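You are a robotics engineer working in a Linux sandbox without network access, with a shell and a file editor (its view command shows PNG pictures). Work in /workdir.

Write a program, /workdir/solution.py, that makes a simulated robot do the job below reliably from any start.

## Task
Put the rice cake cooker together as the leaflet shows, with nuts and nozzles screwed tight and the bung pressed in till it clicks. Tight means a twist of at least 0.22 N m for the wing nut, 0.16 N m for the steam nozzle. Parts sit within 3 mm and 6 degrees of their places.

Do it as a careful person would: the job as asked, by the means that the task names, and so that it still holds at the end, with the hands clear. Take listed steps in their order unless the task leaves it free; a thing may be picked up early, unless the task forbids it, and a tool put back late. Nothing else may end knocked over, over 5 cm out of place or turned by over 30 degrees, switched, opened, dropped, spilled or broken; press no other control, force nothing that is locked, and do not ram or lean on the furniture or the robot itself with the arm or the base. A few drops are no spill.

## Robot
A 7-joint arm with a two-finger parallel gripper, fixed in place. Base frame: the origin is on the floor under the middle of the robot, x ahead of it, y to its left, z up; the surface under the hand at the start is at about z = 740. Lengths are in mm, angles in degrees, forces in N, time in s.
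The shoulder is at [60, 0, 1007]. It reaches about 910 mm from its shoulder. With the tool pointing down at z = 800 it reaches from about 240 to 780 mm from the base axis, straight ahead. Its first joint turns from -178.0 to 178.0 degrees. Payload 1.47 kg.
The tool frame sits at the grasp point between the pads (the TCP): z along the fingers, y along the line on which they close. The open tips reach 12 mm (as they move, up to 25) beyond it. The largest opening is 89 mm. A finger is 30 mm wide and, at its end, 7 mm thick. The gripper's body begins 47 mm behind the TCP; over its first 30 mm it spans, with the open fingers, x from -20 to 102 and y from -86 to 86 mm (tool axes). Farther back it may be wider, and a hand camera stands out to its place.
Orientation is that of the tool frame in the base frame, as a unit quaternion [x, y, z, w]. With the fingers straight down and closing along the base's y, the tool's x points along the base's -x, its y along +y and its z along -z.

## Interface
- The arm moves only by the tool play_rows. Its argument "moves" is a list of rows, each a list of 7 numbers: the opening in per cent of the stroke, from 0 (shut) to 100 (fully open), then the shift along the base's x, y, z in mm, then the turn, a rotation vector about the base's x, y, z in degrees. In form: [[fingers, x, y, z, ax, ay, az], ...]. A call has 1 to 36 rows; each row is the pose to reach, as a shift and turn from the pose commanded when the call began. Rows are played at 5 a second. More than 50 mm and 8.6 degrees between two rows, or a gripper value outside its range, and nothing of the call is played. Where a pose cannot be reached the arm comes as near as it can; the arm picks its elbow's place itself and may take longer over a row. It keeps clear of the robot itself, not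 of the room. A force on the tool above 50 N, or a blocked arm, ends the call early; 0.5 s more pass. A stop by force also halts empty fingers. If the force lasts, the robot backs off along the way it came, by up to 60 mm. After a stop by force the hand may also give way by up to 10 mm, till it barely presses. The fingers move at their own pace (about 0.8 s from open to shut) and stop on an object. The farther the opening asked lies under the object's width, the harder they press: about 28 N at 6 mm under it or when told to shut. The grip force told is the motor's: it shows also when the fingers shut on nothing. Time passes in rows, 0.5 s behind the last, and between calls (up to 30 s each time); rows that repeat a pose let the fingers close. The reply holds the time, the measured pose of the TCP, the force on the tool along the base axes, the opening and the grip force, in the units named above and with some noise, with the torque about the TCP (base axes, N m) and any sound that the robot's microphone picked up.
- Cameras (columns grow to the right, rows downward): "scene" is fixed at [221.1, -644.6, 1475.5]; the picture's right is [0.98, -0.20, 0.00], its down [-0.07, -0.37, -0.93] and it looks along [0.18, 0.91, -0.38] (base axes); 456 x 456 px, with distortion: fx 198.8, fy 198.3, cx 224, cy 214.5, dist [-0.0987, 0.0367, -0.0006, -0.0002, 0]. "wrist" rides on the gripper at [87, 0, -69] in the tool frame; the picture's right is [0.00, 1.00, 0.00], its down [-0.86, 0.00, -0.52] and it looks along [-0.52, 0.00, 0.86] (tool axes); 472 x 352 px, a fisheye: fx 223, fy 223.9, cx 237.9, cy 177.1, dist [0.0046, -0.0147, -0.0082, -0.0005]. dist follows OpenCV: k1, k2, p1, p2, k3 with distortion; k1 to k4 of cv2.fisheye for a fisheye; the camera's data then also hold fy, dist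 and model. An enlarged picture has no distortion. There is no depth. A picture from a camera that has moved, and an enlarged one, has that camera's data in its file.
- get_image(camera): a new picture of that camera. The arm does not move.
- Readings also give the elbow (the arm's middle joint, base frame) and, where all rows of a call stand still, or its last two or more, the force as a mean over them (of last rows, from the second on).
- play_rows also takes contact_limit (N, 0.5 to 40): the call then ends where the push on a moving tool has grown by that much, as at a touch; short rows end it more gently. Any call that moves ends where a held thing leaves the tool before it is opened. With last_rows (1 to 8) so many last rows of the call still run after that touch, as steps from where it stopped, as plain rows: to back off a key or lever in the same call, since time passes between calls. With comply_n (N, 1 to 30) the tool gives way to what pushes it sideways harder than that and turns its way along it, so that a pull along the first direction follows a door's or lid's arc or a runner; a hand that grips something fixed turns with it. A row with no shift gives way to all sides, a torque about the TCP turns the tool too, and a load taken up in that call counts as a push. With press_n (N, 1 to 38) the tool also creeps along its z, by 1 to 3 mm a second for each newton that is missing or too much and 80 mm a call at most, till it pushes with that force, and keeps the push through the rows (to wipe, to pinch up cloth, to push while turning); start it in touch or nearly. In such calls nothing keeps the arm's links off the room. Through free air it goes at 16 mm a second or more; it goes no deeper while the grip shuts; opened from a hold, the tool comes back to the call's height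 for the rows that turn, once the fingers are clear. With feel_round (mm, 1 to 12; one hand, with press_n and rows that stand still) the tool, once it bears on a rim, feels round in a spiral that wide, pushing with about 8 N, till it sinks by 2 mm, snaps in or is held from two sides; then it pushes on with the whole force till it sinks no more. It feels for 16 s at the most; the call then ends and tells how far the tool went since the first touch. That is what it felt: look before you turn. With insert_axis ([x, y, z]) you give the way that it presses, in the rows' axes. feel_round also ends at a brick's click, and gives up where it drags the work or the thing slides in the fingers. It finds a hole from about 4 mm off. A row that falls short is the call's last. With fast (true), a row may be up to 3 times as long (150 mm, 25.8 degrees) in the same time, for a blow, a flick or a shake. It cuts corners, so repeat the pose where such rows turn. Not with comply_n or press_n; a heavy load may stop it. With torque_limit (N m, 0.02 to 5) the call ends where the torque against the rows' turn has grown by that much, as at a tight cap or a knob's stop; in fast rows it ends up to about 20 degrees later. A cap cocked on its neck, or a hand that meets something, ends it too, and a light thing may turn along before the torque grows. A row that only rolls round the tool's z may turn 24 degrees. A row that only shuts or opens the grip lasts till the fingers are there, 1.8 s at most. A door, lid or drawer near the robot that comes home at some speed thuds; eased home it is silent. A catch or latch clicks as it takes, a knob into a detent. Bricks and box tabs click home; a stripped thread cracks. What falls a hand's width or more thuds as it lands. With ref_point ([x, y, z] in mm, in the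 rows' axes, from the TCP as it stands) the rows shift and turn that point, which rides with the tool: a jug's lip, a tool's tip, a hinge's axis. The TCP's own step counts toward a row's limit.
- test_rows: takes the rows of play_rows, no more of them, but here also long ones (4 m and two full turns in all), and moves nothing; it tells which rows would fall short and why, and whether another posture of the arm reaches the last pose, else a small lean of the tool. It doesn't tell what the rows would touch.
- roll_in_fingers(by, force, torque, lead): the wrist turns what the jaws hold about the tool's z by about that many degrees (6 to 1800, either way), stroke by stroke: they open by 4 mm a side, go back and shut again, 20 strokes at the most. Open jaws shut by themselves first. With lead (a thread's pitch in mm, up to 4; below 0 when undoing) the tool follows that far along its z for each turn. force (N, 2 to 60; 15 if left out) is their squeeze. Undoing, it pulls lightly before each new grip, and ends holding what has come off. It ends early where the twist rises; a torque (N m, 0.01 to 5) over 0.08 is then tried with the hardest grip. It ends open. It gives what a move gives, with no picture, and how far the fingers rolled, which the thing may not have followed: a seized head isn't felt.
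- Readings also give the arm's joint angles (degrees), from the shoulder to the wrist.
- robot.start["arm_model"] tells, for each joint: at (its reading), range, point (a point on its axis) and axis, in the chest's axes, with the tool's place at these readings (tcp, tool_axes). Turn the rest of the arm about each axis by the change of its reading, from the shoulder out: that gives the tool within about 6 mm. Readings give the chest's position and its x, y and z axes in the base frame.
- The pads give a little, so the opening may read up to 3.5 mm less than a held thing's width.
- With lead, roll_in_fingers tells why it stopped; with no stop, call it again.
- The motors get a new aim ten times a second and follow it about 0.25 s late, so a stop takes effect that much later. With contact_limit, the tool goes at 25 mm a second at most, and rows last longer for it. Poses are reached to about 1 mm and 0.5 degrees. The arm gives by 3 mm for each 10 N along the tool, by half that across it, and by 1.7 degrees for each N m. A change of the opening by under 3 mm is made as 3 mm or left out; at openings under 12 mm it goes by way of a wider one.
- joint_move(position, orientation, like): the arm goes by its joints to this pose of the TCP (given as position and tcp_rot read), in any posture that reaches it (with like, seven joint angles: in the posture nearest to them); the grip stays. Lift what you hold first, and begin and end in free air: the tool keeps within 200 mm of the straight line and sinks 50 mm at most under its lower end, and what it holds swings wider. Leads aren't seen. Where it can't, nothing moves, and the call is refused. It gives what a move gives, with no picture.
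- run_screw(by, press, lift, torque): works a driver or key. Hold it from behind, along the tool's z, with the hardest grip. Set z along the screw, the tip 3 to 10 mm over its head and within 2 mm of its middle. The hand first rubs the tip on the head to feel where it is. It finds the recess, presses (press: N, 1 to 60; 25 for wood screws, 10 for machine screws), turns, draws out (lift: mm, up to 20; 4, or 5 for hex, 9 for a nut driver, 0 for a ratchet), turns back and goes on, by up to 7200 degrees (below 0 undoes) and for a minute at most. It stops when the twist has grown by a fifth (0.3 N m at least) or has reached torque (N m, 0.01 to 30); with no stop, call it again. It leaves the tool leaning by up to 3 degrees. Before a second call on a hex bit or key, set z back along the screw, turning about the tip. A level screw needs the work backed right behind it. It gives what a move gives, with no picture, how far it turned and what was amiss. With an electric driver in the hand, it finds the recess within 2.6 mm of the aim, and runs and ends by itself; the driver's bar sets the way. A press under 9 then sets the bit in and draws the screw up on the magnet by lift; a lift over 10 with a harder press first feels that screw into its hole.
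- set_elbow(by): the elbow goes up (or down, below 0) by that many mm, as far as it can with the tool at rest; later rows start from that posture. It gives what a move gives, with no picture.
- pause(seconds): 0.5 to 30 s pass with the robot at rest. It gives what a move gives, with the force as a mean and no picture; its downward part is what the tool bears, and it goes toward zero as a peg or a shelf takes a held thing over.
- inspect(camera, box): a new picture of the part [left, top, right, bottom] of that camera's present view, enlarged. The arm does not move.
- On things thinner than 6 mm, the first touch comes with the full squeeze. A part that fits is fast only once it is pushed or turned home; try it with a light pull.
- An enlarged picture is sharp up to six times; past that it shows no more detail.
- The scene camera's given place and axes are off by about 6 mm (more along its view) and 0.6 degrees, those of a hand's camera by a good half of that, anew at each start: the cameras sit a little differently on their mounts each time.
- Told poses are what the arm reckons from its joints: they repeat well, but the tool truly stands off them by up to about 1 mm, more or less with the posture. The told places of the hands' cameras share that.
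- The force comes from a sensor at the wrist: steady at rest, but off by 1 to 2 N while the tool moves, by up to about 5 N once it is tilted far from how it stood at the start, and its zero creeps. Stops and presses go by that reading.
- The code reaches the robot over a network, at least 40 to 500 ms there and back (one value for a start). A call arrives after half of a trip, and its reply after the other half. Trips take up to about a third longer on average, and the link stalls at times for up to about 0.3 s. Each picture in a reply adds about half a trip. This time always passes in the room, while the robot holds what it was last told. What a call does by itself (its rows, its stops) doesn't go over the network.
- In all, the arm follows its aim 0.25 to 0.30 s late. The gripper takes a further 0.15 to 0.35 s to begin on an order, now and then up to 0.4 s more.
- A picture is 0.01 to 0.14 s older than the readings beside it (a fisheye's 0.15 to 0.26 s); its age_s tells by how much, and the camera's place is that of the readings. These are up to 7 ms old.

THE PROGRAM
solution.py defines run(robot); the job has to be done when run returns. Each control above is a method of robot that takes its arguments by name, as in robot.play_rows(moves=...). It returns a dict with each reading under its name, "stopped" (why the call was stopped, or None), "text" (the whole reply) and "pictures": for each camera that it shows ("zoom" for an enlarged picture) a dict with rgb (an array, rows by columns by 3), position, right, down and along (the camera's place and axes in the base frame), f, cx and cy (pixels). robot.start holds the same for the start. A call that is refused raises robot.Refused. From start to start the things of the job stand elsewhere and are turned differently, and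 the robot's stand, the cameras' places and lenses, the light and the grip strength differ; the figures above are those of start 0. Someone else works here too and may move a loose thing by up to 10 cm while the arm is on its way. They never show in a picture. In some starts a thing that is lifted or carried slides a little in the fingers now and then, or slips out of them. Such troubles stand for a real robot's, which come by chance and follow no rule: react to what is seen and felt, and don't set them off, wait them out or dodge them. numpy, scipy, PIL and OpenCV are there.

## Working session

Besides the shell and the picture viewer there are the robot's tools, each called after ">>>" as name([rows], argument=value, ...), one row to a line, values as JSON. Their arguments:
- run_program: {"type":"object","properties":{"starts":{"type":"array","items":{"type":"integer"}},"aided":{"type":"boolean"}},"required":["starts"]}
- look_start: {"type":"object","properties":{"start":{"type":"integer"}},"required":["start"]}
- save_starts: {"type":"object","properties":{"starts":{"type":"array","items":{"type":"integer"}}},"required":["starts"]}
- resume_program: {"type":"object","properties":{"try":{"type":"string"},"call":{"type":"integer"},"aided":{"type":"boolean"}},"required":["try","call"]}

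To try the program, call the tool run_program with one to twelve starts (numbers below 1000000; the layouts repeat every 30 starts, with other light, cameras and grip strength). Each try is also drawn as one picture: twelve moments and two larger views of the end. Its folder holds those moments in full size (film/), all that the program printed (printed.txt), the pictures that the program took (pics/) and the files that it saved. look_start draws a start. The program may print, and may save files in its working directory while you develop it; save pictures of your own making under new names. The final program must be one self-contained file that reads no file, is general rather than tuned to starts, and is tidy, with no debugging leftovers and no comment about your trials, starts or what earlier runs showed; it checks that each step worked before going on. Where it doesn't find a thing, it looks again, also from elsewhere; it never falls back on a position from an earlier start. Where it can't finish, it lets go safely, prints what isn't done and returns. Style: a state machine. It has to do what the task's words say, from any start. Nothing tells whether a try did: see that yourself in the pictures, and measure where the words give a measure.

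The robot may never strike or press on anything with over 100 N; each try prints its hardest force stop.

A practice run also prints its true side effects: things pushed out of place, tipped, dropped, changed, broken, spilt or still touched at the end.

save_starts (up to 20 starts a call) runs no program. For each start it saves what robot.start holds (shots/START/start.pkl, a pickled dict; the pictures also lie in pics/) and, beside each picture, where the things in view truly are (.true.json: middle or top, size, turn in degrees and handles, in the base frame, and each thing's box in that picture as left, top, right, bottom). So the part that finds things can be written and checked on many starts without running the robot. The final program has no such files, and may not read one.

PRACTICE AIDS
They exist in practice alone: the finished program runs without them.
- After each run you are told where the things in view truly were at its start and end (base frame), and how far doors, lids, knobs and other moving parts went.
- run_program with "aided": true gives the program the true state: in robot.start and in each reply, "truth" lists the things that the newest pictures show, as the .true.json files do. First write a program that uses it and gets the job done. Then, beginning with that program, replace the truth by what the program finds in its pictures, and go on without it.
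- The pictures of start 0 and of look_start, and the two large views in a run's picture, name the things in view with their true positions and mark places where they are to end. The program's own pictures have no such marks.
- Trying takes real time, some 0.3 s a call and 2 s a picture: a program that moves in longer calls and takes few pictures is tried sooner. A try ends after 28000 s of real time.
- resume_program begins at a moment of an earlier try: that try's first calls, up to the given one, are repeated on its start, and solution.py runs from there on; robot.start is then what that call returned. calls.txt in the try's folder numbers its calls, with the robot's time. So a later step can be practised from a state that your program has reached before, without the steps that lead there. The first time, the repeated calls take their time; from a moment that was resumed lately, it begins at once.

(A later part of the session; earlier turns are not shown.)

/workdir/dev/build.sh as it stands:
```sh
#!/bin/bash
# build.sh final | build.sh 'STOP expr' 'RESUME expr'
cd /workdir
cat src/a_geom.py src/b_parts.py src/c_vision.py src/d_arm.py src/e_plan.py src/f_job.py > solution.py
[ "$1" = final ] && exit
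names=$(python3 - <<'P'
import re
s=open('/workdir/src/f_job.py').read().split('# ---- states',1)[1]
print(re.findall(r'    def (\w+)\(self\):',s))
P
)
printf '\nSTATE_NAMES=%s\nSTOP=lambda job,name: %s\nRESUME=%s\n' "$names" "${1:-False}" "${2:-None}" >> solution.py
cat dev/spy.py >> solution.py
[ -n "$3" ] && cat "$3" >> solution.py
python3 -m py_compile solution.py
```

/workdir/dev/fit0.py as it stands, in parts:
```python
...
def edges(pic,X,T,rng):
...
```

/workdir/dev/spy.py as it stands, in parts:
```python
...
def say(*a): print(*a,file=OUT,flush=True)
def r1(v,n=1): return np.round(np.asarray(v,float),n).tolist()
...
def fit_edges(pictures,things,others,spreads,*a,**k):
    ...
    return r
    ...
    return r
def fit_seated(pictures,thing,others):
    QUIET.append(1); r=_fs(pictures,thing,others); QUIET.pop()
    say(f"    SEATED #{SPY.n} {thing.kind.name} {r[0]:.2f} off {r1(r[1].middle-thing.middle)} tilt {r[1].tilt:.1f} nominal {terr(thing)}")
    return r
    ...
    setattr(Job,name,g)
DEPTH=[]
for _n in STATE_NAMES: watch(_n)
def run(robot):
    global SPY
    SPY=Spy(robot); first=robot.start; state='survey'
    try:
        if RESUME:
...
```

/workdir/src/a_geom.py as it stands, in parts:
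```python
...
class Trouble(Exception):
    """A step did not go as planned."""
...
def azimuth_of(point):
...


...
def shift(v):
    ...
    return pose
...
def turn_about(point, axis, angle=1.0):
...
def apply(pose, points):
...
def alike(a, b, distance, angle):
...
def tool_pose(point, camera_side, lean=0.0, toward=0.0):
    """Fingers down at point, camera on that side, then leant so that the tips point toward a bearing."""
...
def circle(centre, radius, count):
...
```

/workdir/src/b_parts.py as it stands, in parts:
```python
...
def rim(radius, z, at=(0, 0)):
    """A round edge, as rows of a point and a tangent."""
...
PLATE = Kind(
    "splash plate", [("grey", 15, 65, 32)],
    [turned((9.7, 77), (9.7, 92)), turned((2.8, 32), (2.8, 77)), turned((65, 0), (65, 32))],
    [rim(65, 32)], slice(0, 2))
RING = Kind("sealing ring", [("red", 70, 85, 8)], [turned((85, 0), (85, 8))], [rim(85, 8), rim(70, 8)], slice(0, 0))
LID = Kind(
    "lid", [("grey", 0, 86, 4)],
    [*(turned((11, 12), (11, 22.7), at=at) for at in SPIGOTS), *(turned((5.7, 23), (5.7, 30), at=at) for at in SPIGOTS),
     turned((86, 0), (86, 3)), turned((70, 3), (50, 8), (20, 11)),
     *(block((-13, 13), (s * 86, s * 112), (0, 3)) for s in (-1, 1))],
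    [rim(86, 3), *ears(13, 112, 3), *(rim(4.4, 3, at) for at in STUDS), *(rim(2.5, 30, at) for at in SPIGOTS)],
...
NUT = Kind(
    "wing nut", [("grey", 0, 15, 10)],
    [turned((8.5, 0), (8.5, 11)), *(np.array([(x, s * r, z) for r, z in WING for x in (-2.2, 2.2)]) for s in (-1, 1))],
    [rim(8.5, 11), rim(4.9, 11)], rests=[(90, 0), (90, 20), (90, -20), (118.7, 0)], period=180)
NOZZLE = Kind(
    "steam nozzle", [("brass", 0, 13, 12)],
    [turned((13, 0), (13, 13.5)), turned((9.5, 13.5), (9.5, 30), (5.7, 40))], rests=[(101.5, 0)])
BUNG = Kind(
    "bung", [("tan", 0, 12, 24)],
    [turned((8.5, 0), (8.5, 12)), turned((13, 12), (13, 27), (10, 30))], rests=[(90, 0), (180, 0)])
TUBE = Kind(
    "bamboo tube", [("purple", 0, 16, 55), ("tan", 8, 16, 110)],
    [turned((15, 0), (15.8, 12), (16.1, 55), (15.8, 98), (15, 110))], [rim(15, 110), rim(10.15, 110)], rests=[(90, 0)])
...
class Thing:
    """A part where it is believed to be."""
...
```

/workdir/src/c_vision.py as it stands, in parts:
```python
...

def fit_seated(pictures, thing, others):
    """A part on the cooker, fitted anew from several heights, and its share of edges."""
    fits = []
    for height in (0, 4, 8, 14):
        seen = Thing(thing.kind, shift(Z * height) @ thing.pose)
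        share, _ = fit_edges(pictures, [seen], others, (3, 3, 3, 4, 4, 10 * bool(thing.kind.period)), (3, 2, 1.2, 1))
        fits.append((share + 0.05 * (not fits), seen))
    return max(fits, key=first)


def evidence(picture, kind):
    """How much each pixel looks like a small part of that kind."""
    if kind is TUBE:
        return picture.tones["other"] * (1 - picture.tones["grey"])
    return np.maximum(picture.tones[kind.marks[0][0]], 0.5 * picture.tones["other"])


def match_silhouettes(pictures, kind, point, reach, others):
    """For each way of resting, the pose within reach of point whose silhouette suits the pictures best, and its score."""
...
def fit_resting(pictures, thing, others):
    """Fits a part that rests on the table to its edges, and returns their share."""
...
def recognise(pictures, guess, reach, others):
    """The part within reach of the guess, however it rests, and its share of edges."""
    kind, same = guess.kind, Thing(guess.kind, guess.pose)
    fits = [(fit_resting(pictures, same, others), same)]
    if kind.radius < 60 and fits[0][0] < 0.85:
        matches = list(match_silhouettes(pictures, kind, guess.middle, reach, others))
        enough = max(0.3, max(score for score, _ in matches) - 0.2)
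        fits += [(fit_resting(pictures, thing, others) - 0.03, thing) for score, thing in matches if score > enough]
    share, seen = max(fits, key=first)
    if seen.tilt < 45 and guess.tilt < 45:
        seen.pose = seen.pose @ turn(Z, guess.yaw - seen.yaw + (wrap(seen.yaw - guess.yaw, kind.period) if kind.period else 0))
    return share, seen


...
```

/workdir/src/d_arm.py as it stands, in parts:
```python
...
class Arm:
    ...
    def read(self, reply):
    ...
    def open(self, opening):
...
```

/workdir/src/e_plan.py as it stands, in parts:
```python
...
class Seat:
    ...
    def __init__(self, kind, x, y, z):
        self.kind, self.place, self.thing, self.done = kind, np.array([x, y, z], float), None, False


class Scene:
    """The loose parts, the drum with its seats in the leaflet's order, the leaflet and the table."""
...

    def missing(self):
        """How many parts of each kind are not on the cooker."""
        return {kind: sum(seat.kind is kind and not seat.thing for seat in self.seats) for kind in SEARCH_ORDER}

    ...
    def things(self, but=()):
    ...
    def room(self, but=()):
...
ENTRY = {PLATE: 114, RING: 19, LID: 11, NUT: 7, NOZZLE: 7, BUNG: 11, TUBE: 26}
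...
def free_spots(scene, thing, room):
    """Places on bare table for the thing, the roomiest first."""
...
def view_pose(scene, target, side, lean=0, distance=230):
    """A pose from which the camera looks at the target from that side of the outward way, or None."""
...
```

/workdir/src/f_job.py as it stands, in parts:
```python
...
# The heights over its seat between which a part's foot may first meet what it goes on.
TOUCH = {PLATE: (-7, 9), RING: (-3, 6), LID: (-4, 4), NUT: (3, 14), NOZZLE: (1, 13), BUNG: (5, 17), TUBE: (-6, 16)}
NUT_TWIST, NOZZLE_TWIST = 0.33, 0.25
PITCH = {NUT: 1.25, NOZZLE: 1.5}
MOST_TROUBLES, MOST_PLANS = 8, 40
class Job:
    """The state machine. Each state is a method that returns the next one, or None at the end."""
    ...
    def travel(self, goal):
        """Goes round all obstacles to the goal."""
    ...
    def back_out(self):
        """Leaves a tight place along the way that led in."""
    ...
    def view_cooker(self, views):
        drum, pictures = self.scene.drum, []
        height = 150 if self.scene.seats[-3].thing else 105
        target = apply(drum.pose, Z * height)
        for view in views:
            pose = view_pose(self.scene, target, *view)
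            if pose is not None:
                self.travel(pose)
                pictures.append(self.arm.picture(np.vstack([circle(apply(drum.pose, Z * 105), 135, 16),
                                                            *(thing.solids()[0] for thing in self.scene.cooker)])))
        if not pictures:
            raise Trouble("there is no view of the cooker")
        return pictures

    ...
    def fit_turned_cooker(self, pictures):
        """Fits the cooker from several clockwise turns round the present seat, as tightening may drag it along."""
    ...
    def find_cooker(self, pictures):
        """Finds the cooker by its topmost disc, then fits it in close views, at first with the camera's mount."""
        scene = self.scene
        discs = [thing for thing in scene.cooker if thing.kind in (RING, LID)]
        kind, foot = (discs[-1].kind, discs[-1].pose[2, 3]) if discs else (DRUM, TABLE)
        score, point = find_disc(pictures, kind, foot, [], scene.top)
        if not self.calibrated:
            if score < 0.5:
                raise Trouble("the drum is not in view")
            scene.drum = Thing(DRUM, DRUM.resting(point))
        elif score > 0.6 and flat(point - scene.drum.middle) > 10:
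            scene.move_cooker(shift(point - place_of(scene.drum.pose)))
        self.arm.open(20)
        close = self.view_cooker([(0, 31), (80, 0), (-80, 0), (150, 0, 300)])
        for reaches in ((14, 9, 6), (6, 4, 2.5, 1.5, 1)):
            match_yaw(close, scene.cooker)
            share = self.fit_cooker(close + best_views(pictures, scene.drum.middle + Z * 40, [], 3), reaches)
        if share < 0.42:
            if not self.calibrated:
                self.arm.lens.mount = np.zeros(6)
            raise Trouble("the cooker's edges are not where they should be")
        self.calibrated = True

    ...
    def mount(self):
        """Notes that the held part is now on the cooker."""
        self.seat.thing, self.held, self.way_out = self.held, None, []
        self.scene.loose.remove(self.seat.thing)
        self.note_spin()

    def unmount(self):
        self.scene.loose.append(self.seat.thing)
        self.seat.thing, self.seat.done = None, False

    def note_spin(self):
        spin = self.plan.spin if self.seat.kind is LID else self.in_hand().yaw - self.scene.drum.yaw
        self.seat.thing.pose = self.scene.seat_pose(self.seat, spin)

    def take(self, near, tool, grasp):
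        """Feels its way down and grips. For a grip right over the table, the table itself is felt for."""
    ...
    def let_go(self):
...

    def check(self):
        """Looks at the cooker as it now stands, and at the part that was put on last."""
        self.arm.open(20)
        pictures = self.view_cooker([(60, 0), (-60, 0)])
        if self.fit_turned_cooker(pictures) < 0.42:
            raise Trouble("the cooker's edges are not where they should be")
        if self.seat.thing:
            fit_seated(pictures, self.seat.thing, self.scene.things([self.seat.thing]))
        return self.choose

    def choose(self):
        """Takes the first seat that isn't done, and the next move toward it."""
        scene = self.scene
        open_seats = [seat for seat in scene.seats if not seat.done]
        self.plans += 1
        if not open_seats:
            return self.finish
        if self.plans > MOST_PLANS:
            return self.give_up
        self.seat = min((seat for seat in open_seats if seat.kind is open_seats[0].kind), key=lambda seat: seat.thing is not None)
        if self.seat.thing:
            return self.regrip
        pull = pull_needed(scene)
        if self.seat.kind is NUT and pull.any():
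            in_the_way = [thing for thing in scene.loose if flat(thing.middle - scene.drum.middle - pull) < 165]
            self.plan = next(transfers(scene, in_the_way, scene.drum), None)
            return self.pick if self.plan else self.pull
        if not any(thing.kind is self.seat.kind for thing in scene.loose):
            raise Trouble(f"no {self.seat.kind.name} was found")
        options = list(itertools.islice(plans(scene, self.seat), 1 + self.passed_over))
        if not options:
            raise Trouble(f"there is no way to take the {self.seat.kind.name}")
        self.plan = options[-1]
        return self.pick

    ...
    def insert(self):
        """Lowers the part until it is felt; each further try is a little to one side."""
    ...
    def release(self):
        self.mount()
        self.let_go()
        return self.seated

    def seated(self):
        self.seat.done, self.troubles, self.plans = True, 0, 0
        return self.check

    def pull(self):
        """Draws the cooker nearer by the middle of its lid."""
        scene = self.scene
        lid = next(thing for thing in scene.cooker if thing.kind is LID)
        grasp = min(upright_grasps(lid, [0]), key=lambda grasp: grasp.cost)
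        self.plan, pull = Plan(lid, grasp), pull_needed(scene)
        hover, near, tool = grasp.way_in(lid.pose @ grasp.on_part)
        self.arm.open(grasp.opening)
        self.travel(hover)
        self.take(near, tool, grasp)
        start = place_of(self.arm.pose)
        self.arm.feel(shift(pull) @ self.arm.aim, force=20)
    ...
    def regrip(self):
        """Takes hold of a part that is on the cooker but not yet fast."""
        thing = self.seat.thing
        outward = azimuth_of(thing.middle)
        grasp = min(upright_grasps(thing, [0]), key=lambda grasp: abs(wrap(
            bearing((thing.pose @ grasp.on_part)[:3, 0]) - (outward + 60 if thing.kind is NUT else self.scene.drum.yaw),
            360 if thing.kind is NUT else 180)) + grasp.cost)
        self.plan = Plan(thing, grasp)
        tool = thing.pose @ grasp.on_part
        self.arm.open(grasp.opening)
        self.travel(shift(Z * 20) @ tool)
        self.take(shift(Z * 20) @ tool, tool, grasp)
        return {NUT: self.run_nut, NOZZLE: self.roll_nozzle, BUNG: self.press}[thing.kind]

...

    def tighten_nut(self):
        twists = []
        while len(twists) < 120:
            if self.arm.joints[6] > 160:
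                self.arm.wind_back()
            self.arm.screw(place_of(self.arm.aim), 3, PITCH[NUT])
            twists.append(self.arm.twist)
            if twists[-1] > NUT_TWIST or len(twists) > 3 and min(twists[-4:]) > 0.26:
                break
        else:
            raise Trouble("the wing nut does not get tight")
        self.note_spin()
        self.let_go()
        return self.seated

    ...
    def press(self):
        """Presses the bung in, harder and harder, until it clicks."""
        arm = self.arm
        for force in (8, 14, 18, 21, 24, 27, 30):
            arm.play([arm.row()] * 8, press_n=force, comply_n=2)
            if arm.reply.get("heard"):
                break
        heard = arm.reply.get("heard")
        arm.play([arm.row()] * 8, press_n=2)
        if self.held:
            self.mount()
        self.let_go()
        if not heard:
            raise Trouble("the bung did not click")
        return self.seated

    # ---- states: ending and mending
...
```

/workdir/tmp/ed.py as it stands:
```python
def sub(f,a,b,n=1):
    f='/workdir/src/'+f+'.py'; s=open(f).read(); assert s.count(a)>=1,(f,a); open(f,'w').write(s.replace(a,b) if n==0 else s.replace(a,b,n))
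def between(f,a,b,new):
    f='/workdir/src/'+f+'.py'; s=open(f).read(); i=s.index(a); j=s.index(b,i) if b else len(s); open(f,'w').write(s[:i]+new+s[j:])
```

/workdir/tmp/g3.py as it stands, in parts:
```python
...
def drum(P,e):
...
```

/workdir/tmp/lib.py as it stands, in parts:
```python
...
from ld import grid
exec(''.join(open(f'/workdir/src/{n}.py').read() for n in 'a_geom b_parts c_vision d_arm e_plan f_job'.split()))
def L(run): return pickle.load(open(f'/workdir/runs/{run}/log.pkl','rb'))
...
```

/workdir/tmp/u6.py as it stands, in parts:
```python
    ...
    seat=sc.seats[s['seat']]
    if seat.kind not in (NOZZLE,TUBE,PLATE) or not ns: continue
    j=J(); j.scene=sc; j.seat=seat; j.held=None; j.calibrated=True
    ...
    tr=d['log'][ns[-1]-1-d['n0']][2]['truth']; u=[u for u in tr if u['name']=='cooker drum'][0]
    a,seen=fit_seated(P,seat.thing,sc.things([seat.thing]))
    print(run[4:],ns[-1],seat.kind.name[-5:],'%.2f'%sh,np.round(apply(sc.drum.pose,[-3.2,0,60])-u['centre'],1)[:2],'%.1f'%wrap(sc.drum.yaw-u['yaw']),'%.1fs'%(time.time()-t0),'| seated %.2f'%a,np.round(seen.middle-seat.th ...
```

```bash
cd /workdir; python3 - <<'E'
import sys; sys.path.insert(0,'tmp')
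from ed import *
sub('b_parts','[rim(85, 8), rim(70, 8)]','[rim(84.6, 8), rim(70.8, 8)]')
between('c_vision','def fit_seated(','def evidence(','''def fit_seated(pictures, thing, others):
    """A part on the cooker, fitted anew from several ways that it may have stuck, and its share of edges."""
    starts, fits = [shift(Z * height) for height in (0, 4, 8, 14)], []
    if thing.kind is TUBE:
        starts += [shift(Z * 8) @ turn_about(apply(thing.pose, Z * 8), axis, 10) for axis in circle(0 * Z, 1, 10)]
    for start in starts:
        seen = Thing(thing.kind, start @ thing.pose)
        share, _ = fit_edges(pictures, [seen], others, (3, 3, 3, 4, 4, 10 * bool(thing.kind.period)), (3, 2, 1.2, 1))
        fits.append((share + 0.05 * (not fits), seen))
    return max(fits, key=first)


''')
sub('c_vision','''        matches = list(match_silhouettes(pictures, kind, guess.middle, reach, others))
''','''        for offset in circle(0 * Z, 5, 4):
            thing = Thing(kind, shift(offset) @ guess.pose)
            fits.append((fit_resting(pictures, thing, others) - 0.03, thing))
        matches = list(match_silhouettes(pictures, kind, guess.middle, reach, others))
''')
sub('f_job','''        height = 150 if self.scene.seats[-3].thing else 105
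        target = apply(drum.pose, Z * height)
        for view in views:
            pose = view_pose(self.scene, target, *view)
''','''        tall = any(thing.kind is TUBE for thing in self.scene.cooker)
        for side, lean in views:
            pose = view_pose(self.scene, apply(drum.pose, Z * (185 if tall else 105)), side, lean, 280 if tall or abs(side) > 90 else 230)
''')
sub('f_job','(150, 0, 300)','(150, 0)')
between('f_job','    def check(self):','    def choose(self):','''    def check(self):
        """Looks at the cooker as it now stands, and at the part that was laid on it last."""
        scene, thing = self.scene, self.seat.thing
        self.arm.open(20)
        pictures = self.view_cooker([(60, 0), (-60, 0)])
        if self.fit_turned_cooker(pictures) < 0.42:
            raise Trouble("the cooker's edges are not where they should be")
        if thing and thing.kind in LAID_ON and not self.seat.done:
            share, seen = fit_seated(pictures, thing, scene.things([thing, scene.drum]))
            if share < 0.4:
                self.unmount()
                raise Trouble(f"the {thing.kind.name} is not on its seat")
            if not alike(seen.pose, thing.pose, 3, 4) and self.seat.reseats < 3:
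                thing.pose = seen.pose
                return self.reseat
            self.tick_off()
        return self.choose

''')
sub('f_job','''        self.mount()
        self.let_go()
        return self.seated

    def seated(self):
        self.seat.done, self.troubles, self.plans = True, 0, 0
        return self.check
''','''        self.mount()
        self.let_go()
        return self.check

    def reseat(self):
        """Lifts a part that sits askew off its seat, to put it on again."""
        thing, grasp = self.seat.thing, self.plan.grasp
        self.seat.reseats += 1
        grasp.on_part = shift(Z * 3 * (thing.kind is RING)) @ grasp.on_part
        tool = thing.pose @ grasp.on_part
        self.arm.open(grasp.opening)
        self.travel(tool @ shift(Z * -60))
        self.way_out = [tool @ shift(Z * -(ENTRY[thing.kind] + 10))]
        self.take(tool @ shift(Z * -35), tool, grasp)
        self.unmount()
        self.held, self.tries = thing, 0
        self.back_out()
        return self.insert
''')
sub('f_job','''    def note_spin(self):''','''    def tick_off(self):
        self.seat.done, self.troubles, self.plans = True, 0, 0

    def note_spin(self):''')
sub('f_job','''        self.note_spin()
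        self.let_go()
        return self.seated

    def roll''','''        self.note_spin()
        self.let_go()
        if any(seat.tight for seat in self.scene.seats if seat is not self.seat):
            self.tick_off()
        self.seat.tight = True
        return self.check

    def roll''')
sub('f_job','''        self.let_go()
        return self.seated

    def press''','''        self.let_go()
        self.tick_off()
        return self.check

    def press''')
sub('f_job','''            raise Trouble("the bung did not click")
        return self.seated''','''            raise Trouble("the bung did not click")
        self.tick_off()
        return self.check''')
sub('f_job','''        self.seat = min((seat for seat in open_seats if seat.kind is open_seats[0].kind), key=lambda seat: seat.thing is not None)
        if self.seat.thing:
            return self.regrip
''','''        self.seat = min((seat for seat in open_seats if seat.kind is open_seats[0].kind),
                        key=lambda seat: (seat.kind is NUT) == bool(seat.thing) and 1 + seat.tight)
        if self.seat.thing:
            return self.check if self.seat.kind in LAID_ON else self.regrip
''')
sub('f_job','''        return {NUT: self.run_nut, NOZZLE: self.roll_nozzle, BUNG: self.press}[thing.kind]''','''        return {NUT: self.tighten_nut if self.seat.tight else self.run_nut, NOZZLE: self.roll_nozzle, BUNG: self.press}[thing.kind]''')
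sub('f_job','''    def tighten_nut(self):
''','''    def tighten_nut(self):
        """Turns on in small steps. Tightening one nut can ease the other, so the first one gets a second round."""
''')
sub('f_job','NUT_TWIST, NOZZLE_TWIST','LAID_ON = (PLATE, RING, LID, TUBE)\nNUT_TWIST, NOZZLE_TWIST')
sub('f_job','TUBE: (-6, 16)','TUBE: (-6, 5)')
sub('e_plan','''        self.kind, self.place, self.thing, self.done = kind, np.array([x, y, z], float), None, False
''','''        self.kind, self.place, self.thing = kind, np.array([x, y, z], float), None
        self.done, self.tight, self.reseats = False, False, 0
''')
s=open('dev/spy.py').read()
s=s.replace("DEPTH=[]\n","""DEPTH=[]
_fo=Job.foot_height
def _foot(self):
    h=_fo(self); say(f'    FOOT #{SPY.n} {self.seat.kind.name} {h:.1f}'); return h
Job.foot_height=_foot
""")
open('dev/spy.py','w').write(s)
E
grep -n "seat.kind is NUT) == bool" -B3 -A3 src/f_job.py
sed -i 's/a,seen=fit_seated(P,seat.thing,sc.things(\[seat.thing\]))/a,seen=fit_seated(P,seat.thing,sc.things([seat.thing,sc.drum]))/; s/not in (NOZZLE,TUBE,PLATE)/not in LAID_ON/; s/np.round(seen.middle-seat.thing.middle,1)/np.round(place_of(seen.pose)-place_of(seat.thing.pose),1),np.round(rotation_between(seen.pose,seat.thing.pose),1)/' tmp/u6.py; python3 tmp/u6.py 035_start0 035_start1 035_start3 035_start5 035_start12 035_start18
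```

```text
262-        if self.plans > MOST_PLANS:
263-            return self.give_up
264-        self.seat = min((seat for seat in open_seats if seat.kind is open_seats[0].kind),
265:                        key=lambda seat: (seat.kind is NUT) == bool(seat.thing) and 1 + seat.tight)
266-        if self.seat.thing:
267-            return self.check if self.seat.kind in LAID_ON else self.regrip
268-        pull = pull_needed(scene)
start0 57 plate 0.70 [0.  0.9] -0.2 0.4s | seated 0.61 [0.  0.7 0.3] [ 0.2 -0.  -0. ] tilt 0.2 err[-0.6 -0.3  0. ] 
start0 85  ring 0.67 [0.  0.2] -0.3 0.3s | seated 0.84 [ 0.  -0.3 -0.2] [0.2 0.1 0. ] tilt 0.2 err[-0.6  1.1  0. ] 
start0 112 lid 0.64 [0.3 0.6] -0.4 0.5s | seated 0.82 [0.2 0.1 0.7] [ 0.2  0.2 -0. ] tilt 0.3 err[-0.3  0.5  0. ] 
start1 67 plate 0.71 [-0.4  0.5] 0.7 0.4s | seated 0.78 [-0.6  0.5 -0.1] [-0.1 -0.2  0. ] tilt 0.2 err[-0.7 -0.7  0. ] 
start1 96  ring 0.59 [-1.2  0.7] 0.6 0.3s | seated 0.75 [-0.3  0.3 -0.2] [-0.6 -1.1 -0. ] tilt 1.3 err[-0.4 -0.4  0. ] 
start1 122 lid 0.61 [-1.5  0. ] 0.8 0.5s | seated 0.85 [ 0.  -0.   0.7] [ 0.1 -0.3 -0. ] tilt 0.3 err[-0.7 -0.2  0. ] 
start3 57 plate 0.67 [-1.1  0.5] 0.0 0.4s | seated 0.77 [-0.7  0.4  0.2] [ 0.1  0.2 -0. ] tilt 0.2 err[0.1 0.1 0. ] yaw
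start3 86  ring 0.67 [-1.5  0. ] -0.1 0.3s | seated 0.83 [-0.2 -0.1 -0.3] [ 0.  -0.2 -0. ] tilt 0.2 err[-0.3  0.7  0. ] 
start3 113 lid 0.67 [-0.9  0.3] -0.0 0.5s | seated 0.83 [0.  0.  0.6] [ 0.1 -0.1  0. ] tilt 0.1 err[0.3 0.9 0. ] yaw
start3 1002  tube 0.65 [-0.7  0.2] 0.0 1.4s | seated 0.93 [-0.1  0.5  6.9] [-7.4 -5.4  0. ] tilt 9.2 err[-5.9  6.5 -7. ] 
start3 1061  tube 0.59 [-0.6  0.3] 0.1 1.4s | seated 0.78 [-0.1 -0.7  8.1] [-7.5 -6.1  0. ] tilt 9.6 err[-6.2 10.5 -9. ] 
start3 1239  tube 0.69 [-0.7  0.5] 0.3 1.4s | seated 0.90 [ 0.4 -0.2 -0.6] [-0.2  0.3  0. ] tilt 0.3 err[-0.5  1.   0. ] 
start5 57 plate 0.60 [-0.7  0.3] 0.5 0.4s | seated 0.77 [ 0.4  0.6 -0. ] [-0.  -0.3  0. ] tilt 0.3 err[-1.4  0.1  0. ] 
start5 86  ring 0.72 [-0.6  0.6] 0.4 0.3s | seated 0.90 [0.  0.1 0. ] [-0.1 -0.5  0. ] tilt 0.5 err[-0.3  0.3  0. ] 
start5 112 lid 0.64 [-0.3  1.3] 0.3 0.5s | seated 0.87 [0.  0.3 1.1] [-0.1 -0.   0.2] tilt 0.1 err[-1.1  0.   0. ] 
start5 760  tube 0.76 [-0.2  1.7] 0.3 1.3s | seated 1.01 [0.  0.5 0.1] [-0.2 -0.1 -0. ] tilt 0.2 err[ 0.  -0.3  0. ] 
start5 804  tube 0.70 [-0.3  1.7] 0.3 1.4s | seated 0.90 [-0.6  1.1  2.1] [ 0.   0.1 -0. ] tilt 0.1 err[-1.1 -0.   0. ] 
start12 63 plate 0.64 [0.3 0.7] -0.4 0.4s | seated 0.79 [ 1.3 -0.1  0.5] [ 0.1 -0.   0. ] tilt 0.1 err[-0.6  0.5  0. ] 
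start12 92  ring 0.72 [0.2 0.7] -0.2 0.3s | seated 0.94 [-0.1  0.1 -0. ] [0.1 0.3 0. ] tilt 0.3 err[ 0.3 -0.5  0. ] 
start12 119 lid 0.67 [-0.2  0.9] -0.3 0.5s | seated 0.83 [ 0.1 -0.1  0.8] [ 0.1 -0.  -0.1] tilt 0.1 err[-0.1  0.7  0. ] 
start18 113 plate 0.76 [0.7 0.7] 0.2 0.4s | seated 0.76 [0.4 0.4 0.6] [-0.1  0.  -0. ] tilt 0.1 err[ 0.2 -0.5  0. ] 
start18 142  ring 0.57 [0.6 1.4] 0.0 0.3s | seated 0.76 [-0.1  0.3 -0.3] [-0.7 -0.2  0. ] tilt 0.8 err[ 1.1 -0.8  0. ] 
start18 168 lid 0.66 [1.  0.5] 0.4 0.6s | seated 0.78 [0.1 0.  0.5] [ 0.2 -0.1  0. ] tilt 0.3 err[0.5 0.3 0. ] yaw
```

```bash
cd /workdir; python3 - <<'E'
import sys; sys.path.insert(0,'tmp')
from ed import *
sub('f_job','LAID_ON = (PLATE, RING, LID, TUBE)\n','# The parts that are only laid on, and by how much shift and turn they may seem to be off their seats.\nLAID_ON = {PLATE: (3, 3), RING: (1.6, 2), LID: (2.2, 2), TUBE: (3.5, 4)}\n')
sub('f_job','alike(seen.pose, thing.pose, 3, 4)','alike(seen.pose, thing.pose, *LAID_ON[thing.kind])')
between('f_job','        open_seats = [seat for seat in scene.seats if not seat.done]','        if self.seat.thing:\n            return self.check if','''        self.seat = scene.next_seat()
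        self.plans += 1
        if self.seat is None:
            return self.finish
        if self.plans > MOST_PLANS:
            return self.give_up
''')
sub('e_plan','''    def missing(self):''','''    def next_seat(self):
        """The first seat that isn't done, or None. Both nuts go on before either is tightened."""
        seats = [seat for seat in self.seats if not seat.done]
        if seats and seats[0].kind is NUT:
            return min((seat for seat in seats if seat.kind is NUT), key=lambda seat: (seat.thing is not None, seat.tight))
        return seats[0] if seats else None

    def missing(self):''')
E
cat > dev/j1.py <<'E'

# juggle test
RNG=np.random.default_rng(int(time.time()*1000)%100000)
ORDER=[NUT,NOZZLE,NUT,BUNG,TUBE,NUT,NOZZLE,BUNG,NUT,TUBE]; DROPS=[]
def pull_needed(scene): return 0*Z
def seat_spin(*a): return 0
Scene.next_seat=lambda s: next(q for q in s.seats if q.kind is ORDER[len(DROPS)]) if len(DROPS)<len(ORDER) else None
_plans=plans
def plans(scene,seat):
    lying=any(t.kind is seat.kind and t.tilt>45 for t in scene.loose) and MARK[0]
    for p in _plans(scene,seat):
        if not(lying and p.thing.kind is seat.kind and p.thing.tilt<45): yield p
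MARK=[True]
_fc=Job.find_cooker
Job.find_cooker=lambda s,p: None if s.calibrated else _fc(s,p)
def drop(self):
    t=self.held; spots=free_spots(self.scene,t,self.scene.room([t])); spot=spots[0]
    h=RNG.uniform(50,150); lean=RNG.uniform(15,55); side=azimuth_of(spot)
    g=tool_pose(spot+Z*(h+t.kind.radius*1.5),side+RNG.uniform(-60,60),lean,side)
    self.travel(g); self.arm.open(70); self.held=None; self.arm.read(SPY.pause(seconds=2))
    say(f'DROP {t.kind.name} at {r1(spot,0)} h{h:.0f} lean{lean:.0f}'); DROPS.append(1); self.troubles=self.plans=0
    return self.survey
Job.carry=drop
def give_up(self):
    say('GIVE UP'); DROPS.append(1); self.troubles=self.plans=0
    return self.recover
Job.give_up=give_up
MOST_TROUBLES=3; MOST_PLANS=14
E
dev/build.sh False None dev/j1.py
```

```text
(no output)
```

>>> run_program(starts=[2,4,6,7,8,9], aided=true)

```text
start 2: the program ran to its end; ended at 1535 s after 835 calls; force stops 0; side effects: none; picture: runs/036_start2/film.png
truly, at the start (base frame, mm): cooker drum middle [345.0, 490.0, 800.0], turned -45.0 degrees; splash plate middle [585.0, 391.0, 786.0], turned 48.0 degrees; sealing ring middle [430.0, 255.0, 744.0], turned 43.0 degrees; cooker lid middle [287.0, 792.0, 755.0], turned -33.0 degrees; bamboo tube middle [-17.0, 715.0, 795.0], turned 25.0 degrees; bamboo tube middle [149.0, 625.0, 795.0], turned 151.0 degrees; bamboo tube middle [76.0, 673.0, 795.0], turned -30.0 degrees; wing nut middle [100.0, 508.0, 748.0], turned -151.0 degrees; wing nut middle [612.0, 188.0, 748.0], turned -151.0 degrees; steam nozzle middle [283.0, 314.0, 751.0], turned -99.0 degrees; steam nozzle middle [84.0, 583.0, 751.0], turned -39.0 degrees; steam nozzle middle [158.0, 463.0, 751.0], turned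 -94.0 degrees; filler bung middle [720.0, 275.0, 755.0], turned -79.0 degrees
truly, at the end (base frame, mm): 
Trouble in pick: there is no free way for the arm
Trouble in pick: the bung is not where it was
Trouble in pick: the bung is not where it was
Trouble in pick: the bung is not where it was
Trouble in pick: the bung is not where it was
Trouble in pick: there is no free way for the arm
The cooker is together.

start 4: the program did not end by itself; ended at 26022 s after 27617 calls; force stops 0; side effects: none; picture: runs/036_start4/film.png
truly, at the start (base frame, mm): cooker drum middle [470.0, 123.0, 800.0], turned -179.0 degrees; splash plate middle [550.0, -78.0, 786.0], turned -92.0 degrees; sealing ring middle [348.0, -211.0, 744.0], turned -162.0 degrees; cooker lid middle [530.0, 502.0, 755.0], turned 143.0 degrees; bamboo tube middle [425.0, 279.0, 795.0], turned 65.0 degrees; bamboo tube middle [299.0, 456.0, 795.0], turned -99.0 degrees; bamboo tube middle [288.0, 523.0, 795.0], turned 119.0 degrees; wing nut middle [349.0, -50.0, 748.0], turned -114.0 degrees; wing nut middle [292.0, -6.0, 748.0], turned -28.0 degrees; steam nozzle middle [267.0, 323.0, 751.0], turned 160.0 degrees; steam nozzle middle [336.0, 369.0, 751.0], turned 30.0 degrees; steam nozzle middle [506.0, 296.0, 751.0], turned -44.0 degrees; filler bung middle [495.0, -240.0, 755.0], turned -137.0 degrees
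truly, at the end (base frame, mm): cooker drum middle [470.0, 123.0, 800.0], turned -179.0 degrees; splash plate middle [550.0, -78.0, 786.0], turned -92.0 degrees; sealing ring middle [348.0, -211.0, 744.0], turned -162.0 degrees; cooker lid middle [530.0, 502.0, 755.0], turned 143.0 degrees; bamboo tube middle [425.0, 279.0, 795.0], turned 65.0 degrees; bamboo tube middle [299.0, 456.0, 795.0], turned -99.0 degrees; bamboo tube middle [267.0, 641.0, 755.0], turned 79.0 degrees; wing nut middle [349.0, -413.0, 747.0], turned 10.0 degrees; wing nut middle [504.0, -461.0, 751.0], turned -113.0 degrees; steam nozzle middle [508.0, -367.0, 751.0], turned 25.0 degrees; steam nozzle middle [358.0, 346.0, 760.0], turned -143.0 degrees; steam nozzle middle [572.0, -392.0, 760.0], turned 111.0 degrees; filler bung middle [713.0, 94.0, 753.0], turned 0.0 degrees
s stopped: it fell short
Trouble in recover: the arm was stopped: it fell short
Trouble in recover: the arm was stopped: it fell short
Trouble in recover: the arm was stopped: it fell short
Trouble in recover: the arm was stopped: it fell short
Trouble in recover: the arm was stopped: it fell short
Trouble in recover: the arm was stopped: it fell short
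Trouble in recover: the arm was stopped: it fell short
Trouble in recover: the arm was stopped: it fell short
Trouble in recover: the arm was stopped: it fell short
Trouble in recover: the arm was stopped: it fell short
Trouble in recover: the arm was stopped: it fell short
Trouble in recover: the arm was stopped: it fell short
Trouble in recover: the arm was stopped: it fell short
Trouble in recover: the arm was stopped: it fell short
Trouble in recover: the arm was stopped: it fell short
Trouble in recover: the arm was stopped: it fell short
Trouble in recover: the arm was stopped: it fell short
Trouble in recover: the arm was stopped: it fell short
Trouble in recover: the arm was stopped: it fell short
Trouble in recover: the arm was stopped: it fell short
Trouble in recover: the arm was stopped: it fell short
Trouble in recover: the arm was stopped: it fell short
Trouble in recover: the arm was stopped: it fell short
Trouble in recover: the arm was stopped: it fell short
Trouble in recover: the arm was stopped: it fell short
Trouble in recover: the arm was stopped: it fell short
Trouble in recover: the arm was stopped: it fell short
Trouble in recover: the arm was stopped: it fell short
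Trouble in recover: the arm was stopped: it fell short
Trouble in recover: the arm was stopped: it fell short
Trouble in recover: the arm was stopped: it fell short
Trouble in recover: the arm was stopped: it fell short
Trouble in recover: the arm was stopped: it fell short
Trouble in recover: the arm was stopped: it fell short
Trouble in recover: the arm was stopped: it fell short
Trouble in recover: the arm was stopped: it fell short
Trouble in recover: the arm was stopped: it fell short
Trouble in recover: the arm was stopped: it fell short
Trouble in recover: the arm was stopped: it fell short
Trouble in recover: the arm was stopped: it fell short
Trouble in recover: the arm was stopped: it fell short
Trouble in recover: the arm was stopped: it fell short
Trouble in recover: the arm was stopped: it fell short
Trouble in recover: the arm was stopped: it fell short
Trouble in recover: the arm was stopped: it fell short

start 6: the program ran to its end; ended at 2003 s after 1165 calls; force stops 0; side effects: bumbong nozzle0 on the floor; picture: runs/036_start6/film.png
truly, at the start (base frame, mm): cooker drum middle [404.0, 479.0, 800.0], turned -138.0 degrees; splash plate middle [577.0, 325.0, 786.0], turned -134.0 degrees; sealing ring middle [460.0, 184.0, 744.0], turned -45.0 degrees; cooker lid middle [205.0, 749.0, 755.0], turned 168.0 degrees; bamboo tube middle [104.0, 444.0, 795.0], turned 62.0 degrees; bamboo tube middle [93.0, 606.0, 795.0], turned -141.0 degrees; bamboo tube middle [98.0, 536.0, 795.0], turned 15.0 degrees; wing nut middle [21.0, 495.0, 748.0], turned 98.0 degrees; wing nut middle [717.0, 170.0, 748.0], turned -27.0 degrees; steam nozzle middle [218.0, 409.0, 751.0], turned 177.0 degrees; steam nozzle middle [184.0, 503.0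, 751.0], turned -30.0 degrees; steam nozzle middle [319.0, 224.0, 751.0], turned -43.0 degrees; filler bung middle [646.0, 155.0, 755.0], turned -138.0 degrees
truly, at the end (base frame, mm): cooker drum middle [400.0, 478.0, 800.0], turned -122.0 degrees; splash plate middle [577.0, 325.0, 786.0], turned -134.0 degrees; sealing ring middle [460.0, 184.0, 744.0], turned -45.0 degrees; cooker lid middle [205.0, 749.0, 755.0], turned 168.0 degrees; bamboo tube middle [614.0, 114.0, 755.0], turned 81.0 degrees; bamboo tube middle [93.0, 606.0, 795.0], turned -141.0 degrees; bamboo tube middle [98.0, 536.0, 795.0], turned 15.0 degrees; wing nut middle [-47.0, 740.0, 747.0], turned 22.0 degrees; wing nut middle [884.0, 19.0, 751.0], turned -2.0 degrees; steam nozzle middle [210.0, 526.0, 760.0], turned -102.0 degrees; steam nozzle middle [691.0, -112.0, 760.0], turned 170.0 degrees; filler bung middle [675.0, 16.0, 753.0], turned 174.0 degrees
Trouble in transfer: the part slipped out of the fingers
Trouble in transfer: the part slipped out of the fingers
Trouble in transfer: the part slipped out of the fingers
Trouble in transfer: the part slipped out of the fingers
The cooker is together.

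start 7: the program ran to its end; ended at 2049 s after 1287 calls; force stops 0; side effects: bumbong nozzle1 on the floor; picture: runs/036_start7/film.png
truly, at the start (base frame, mm): cooker drum middle [340.0, -348.0, 800.0], turned -134.0 degrees; splash plate middle [236.0, -583.0, 786.0], turned -132.0 degrees; sealing ring middle [66.0, -465.0, 744.0], turned -156.0 degrees; cooker lid middle [663.0, -279.0, 755.0], turned 140.0 degrees; bamboo tube middle [532.0, -82.0, 795.0], turned -41.0 degrees; bamboo tube middle [497.0, 15.0, 795.0], turned -76.0 degrees; bamboo tube middle [550.0, -163.0, 795.0], turned 86.0 degrees; wing nut middle [397.0, -156.0, 748.0], turned 148.0 degrees; wing nut middle [319.0, -161.0, 748.0], turned -143.0 degrees; steam nozzle middle [444.0, -478.0, 751.0], turned 156.0 degrees; steam nozzle middle [463.0, -180.0, 751.0], turned -159.0 degrees; steam nozzle middle [455.0, -105.0, 751.0], turned 70.0 degrees; filler bung middle [215.0, -740.0, 755.0], turned -68.0 degrees
truly, at the end (base frame, mm): cooker drum middle [340.0, -348.0, 800.0], turned -134.0 degrees; splash plate middle [236.0, -583.0, 786.0], turned -132.0 degrees; sealing ring middle [66.0, -465.0, 744.0], turned -156.0 degrees; cooker lid middle [663.0, -279.0, 755.0], turned 140.0 degrees; bamboo tube middle [532.0, -82.0, 795.0], turned -41.0 degrees; bamboo tube middle [650.0, 119.0, 755.0], turned 134.0 degrees; bamboo tube middle [550.0, -163.0, 795.0], turned 86.0 degrees; wing nut middle [736.0, -72.0, 751.0], turned -36.0 degrees; wing nut middle [697.0, 60.0, 751.0], turned -180.0 degrees; steam nozzle middle [99.0, -643.0, 751.0], turned 58.0 degrees; steam nozzle middle [710.0, 157.0, 760.0], turned 179.0 degrees; filler bung middle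 [-33.0, -448.0, 753.0], turned 6.0 degrees
Trouble in transfer: the arm was stopped: stopped in row 3: the arm was blocked (forearm on something outside); the commanded pose is now the measured one
Trouble in pick: the bung is not where it was
Trouble in pick: the fingers closed to 20 mm
Trouble in pick: the bung is not where it was
Trouble in pick: the bung is not where it was
The cooker is together.

start 8: the program ran to its end; ended at 1281 s after 822 calls; force stops 1, the hardest at 50 N; side effects: none; picture: runs/036_start8/film.png
truly, at the start (base frame, mm): cooker drum middle [426.0, 399.0, 800.0], turned -55.0 degrees; splash plate middle [619.0, 277.0, 786.0], turned 135.0 degrees; sealing ring middle [606.0, 24.0, 744.0], turned 28.0 degrees; cooker lid middle [296.0, 692.0, 755.0], turned -147.0 degrees; bamboo tube middle [153.0, 440.0, 795.0], turned 142.0 degrees; bamboo tube middle [24.0, 555.0, 795.0], turned 58.0 degrees; bamboo tube middle [117.0, 601.0, 795.0], turned 122.0 degrees; wing nut middle [42.0, 473.0, 748.0], turned 151.0 degrees; wing nut middle [407.0, 170.0, 751.0], turned 18.0 degrees; steam nozzle middle [285.0, 286.0, 751.0], turned -78.0 degrees; steam nozzle middle [186.0, 494.0, 751.0], turned 23.0 degrees; steam nozzle middle [187.0, 351.0, 751.0], turned -163.0 degrees; filler bung middle [535.0, 157.0, 755.0], turned -53.0 degrees
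truly, at the end (base frame, mm): cooker drum middle [426.0, 399.0, 800.0], turned -55.0 degrees; splash plate middle [619.0, 277.0, 786.0], turned 135.0 degrees; sealing ring middle [606.0, 24.0, 744.0], turned 28.0 degrees; cooker lid middle [296.0, 692.0, 755.0], turned -147.0 degrees; bamboo tube middle [164.0, 579.0, 755.0], turned 156.0 degrees; bamboo tube middle [24.0, 555.0, 795.0], turned 58.0 degrees; bamboo tube middle [109.0, 592.0, 795.0], turned 115.0 degrees; wing nut middle [122.0, 615.0, 751.0], turned -23.0 degrees; wing nut middle [508.0, 171.0, 751.0], turned 9.0 degrees; steam nozzle middle [234.0, 383.0, 760.0], turned -91.0 degrees; steam nozzle middle [-92.0, 747.0, 751.0], turned -117.0 degrees; steam nozzle middle [715.0, -165.0, 760.0], turned 167.0 degrees; filler bung middle [709.0, 127.0, 753.0], turned 7.0 degrees
Trouble in pick: the fingers closed to 16 mm
Trouble in transfer: the part slipped out of the fingers
Trouble in pick: the part slipped out of the fingers
The cooker is together.

start 9: the program ran to its end; ended at 1326 s after 772 calls; force stops 0; side effects: bumbong nozzle0 on the floor; picture: runs/036_start9/film.png
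truly, at the start (base frame, mm): cooker drum middle [310.0, 464.0, 800.0], turned 137.0 degrees; splash plate middle [566.0, 395.0, 786.0], turned -43.0 degrees; sealing ring middle [455.0, 228.0, 744.0], turned -150.0 degrees; cooker lid middle [173.0, 779.0, 755.0], turned -148.0 degrees; bamboo tube middle [-68.0, 685.0, 795.0], turned 36.0 degrees; bamboo tube middle [26.0, 611.0, 795.0], turned -99.0 degrees; bamboo tube middle [180.0, 567.0, 795.0], turned -138.0 degrees; wing nut middle [26.0, 528.0, 748.0], turned -9.0 degrees; wing nut middle [120.0, 601.0, 748.0], turned 13.0 degrees; steam nozzle middle [53.0, 456.0, 751.0], turned 167.0 degrees; steam nozzle middle [193.0, 351.0, 751.0], turned 80.0 degrees; steam nozzle middle [122.0, 406.0, 751.0], turned 91.0 degrees; filler bung middle [622.0, 173.0, 755.0], turned -96.0 degrees
truly, at the end (base frame, mm): cooker drum middle [310.0, 464.0, 800.0], turned 137.0 degrees; splash plate middle [566.0, 395.0, 786.0], turned -43.0 degrees; sealing ring middle [455.0, 228.0, 744.0], turned -150.0 degrees; cooker lid middle [173.0, 779.0, 755.0], turned -148.0 degrees; bamboo tube middle [-68.0, 685.0, 795.0], turned 36.0 degrees; bamboo tube middle [26.0, 611.0, 795.0], turned -99.0 degrees; bamboo tube middle [609.0, -45.0, 755.0], turned 78.0 degrees; wing nut middle [553.0, 54.0, 751.0], turned 101.0 degrees; wing nut middle [761.0, 33.0, 751.0], turned 53.0 degrees; steam nozzle middle [18.0, -288.0, 11.0], turned 103.0 degrees; steam nozzle middle [675.0, 262.0, 760.0], turned 96.0 degrees; filler bung middle [650.0, 192.0, 753.0], turned 70.0 degrees; cooker leaflet middle [792.0, 484.0, 873.0], turned -49.0 degrees
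Trouble in pick: the fingers closed to 26 mm
The cooker is together.
```

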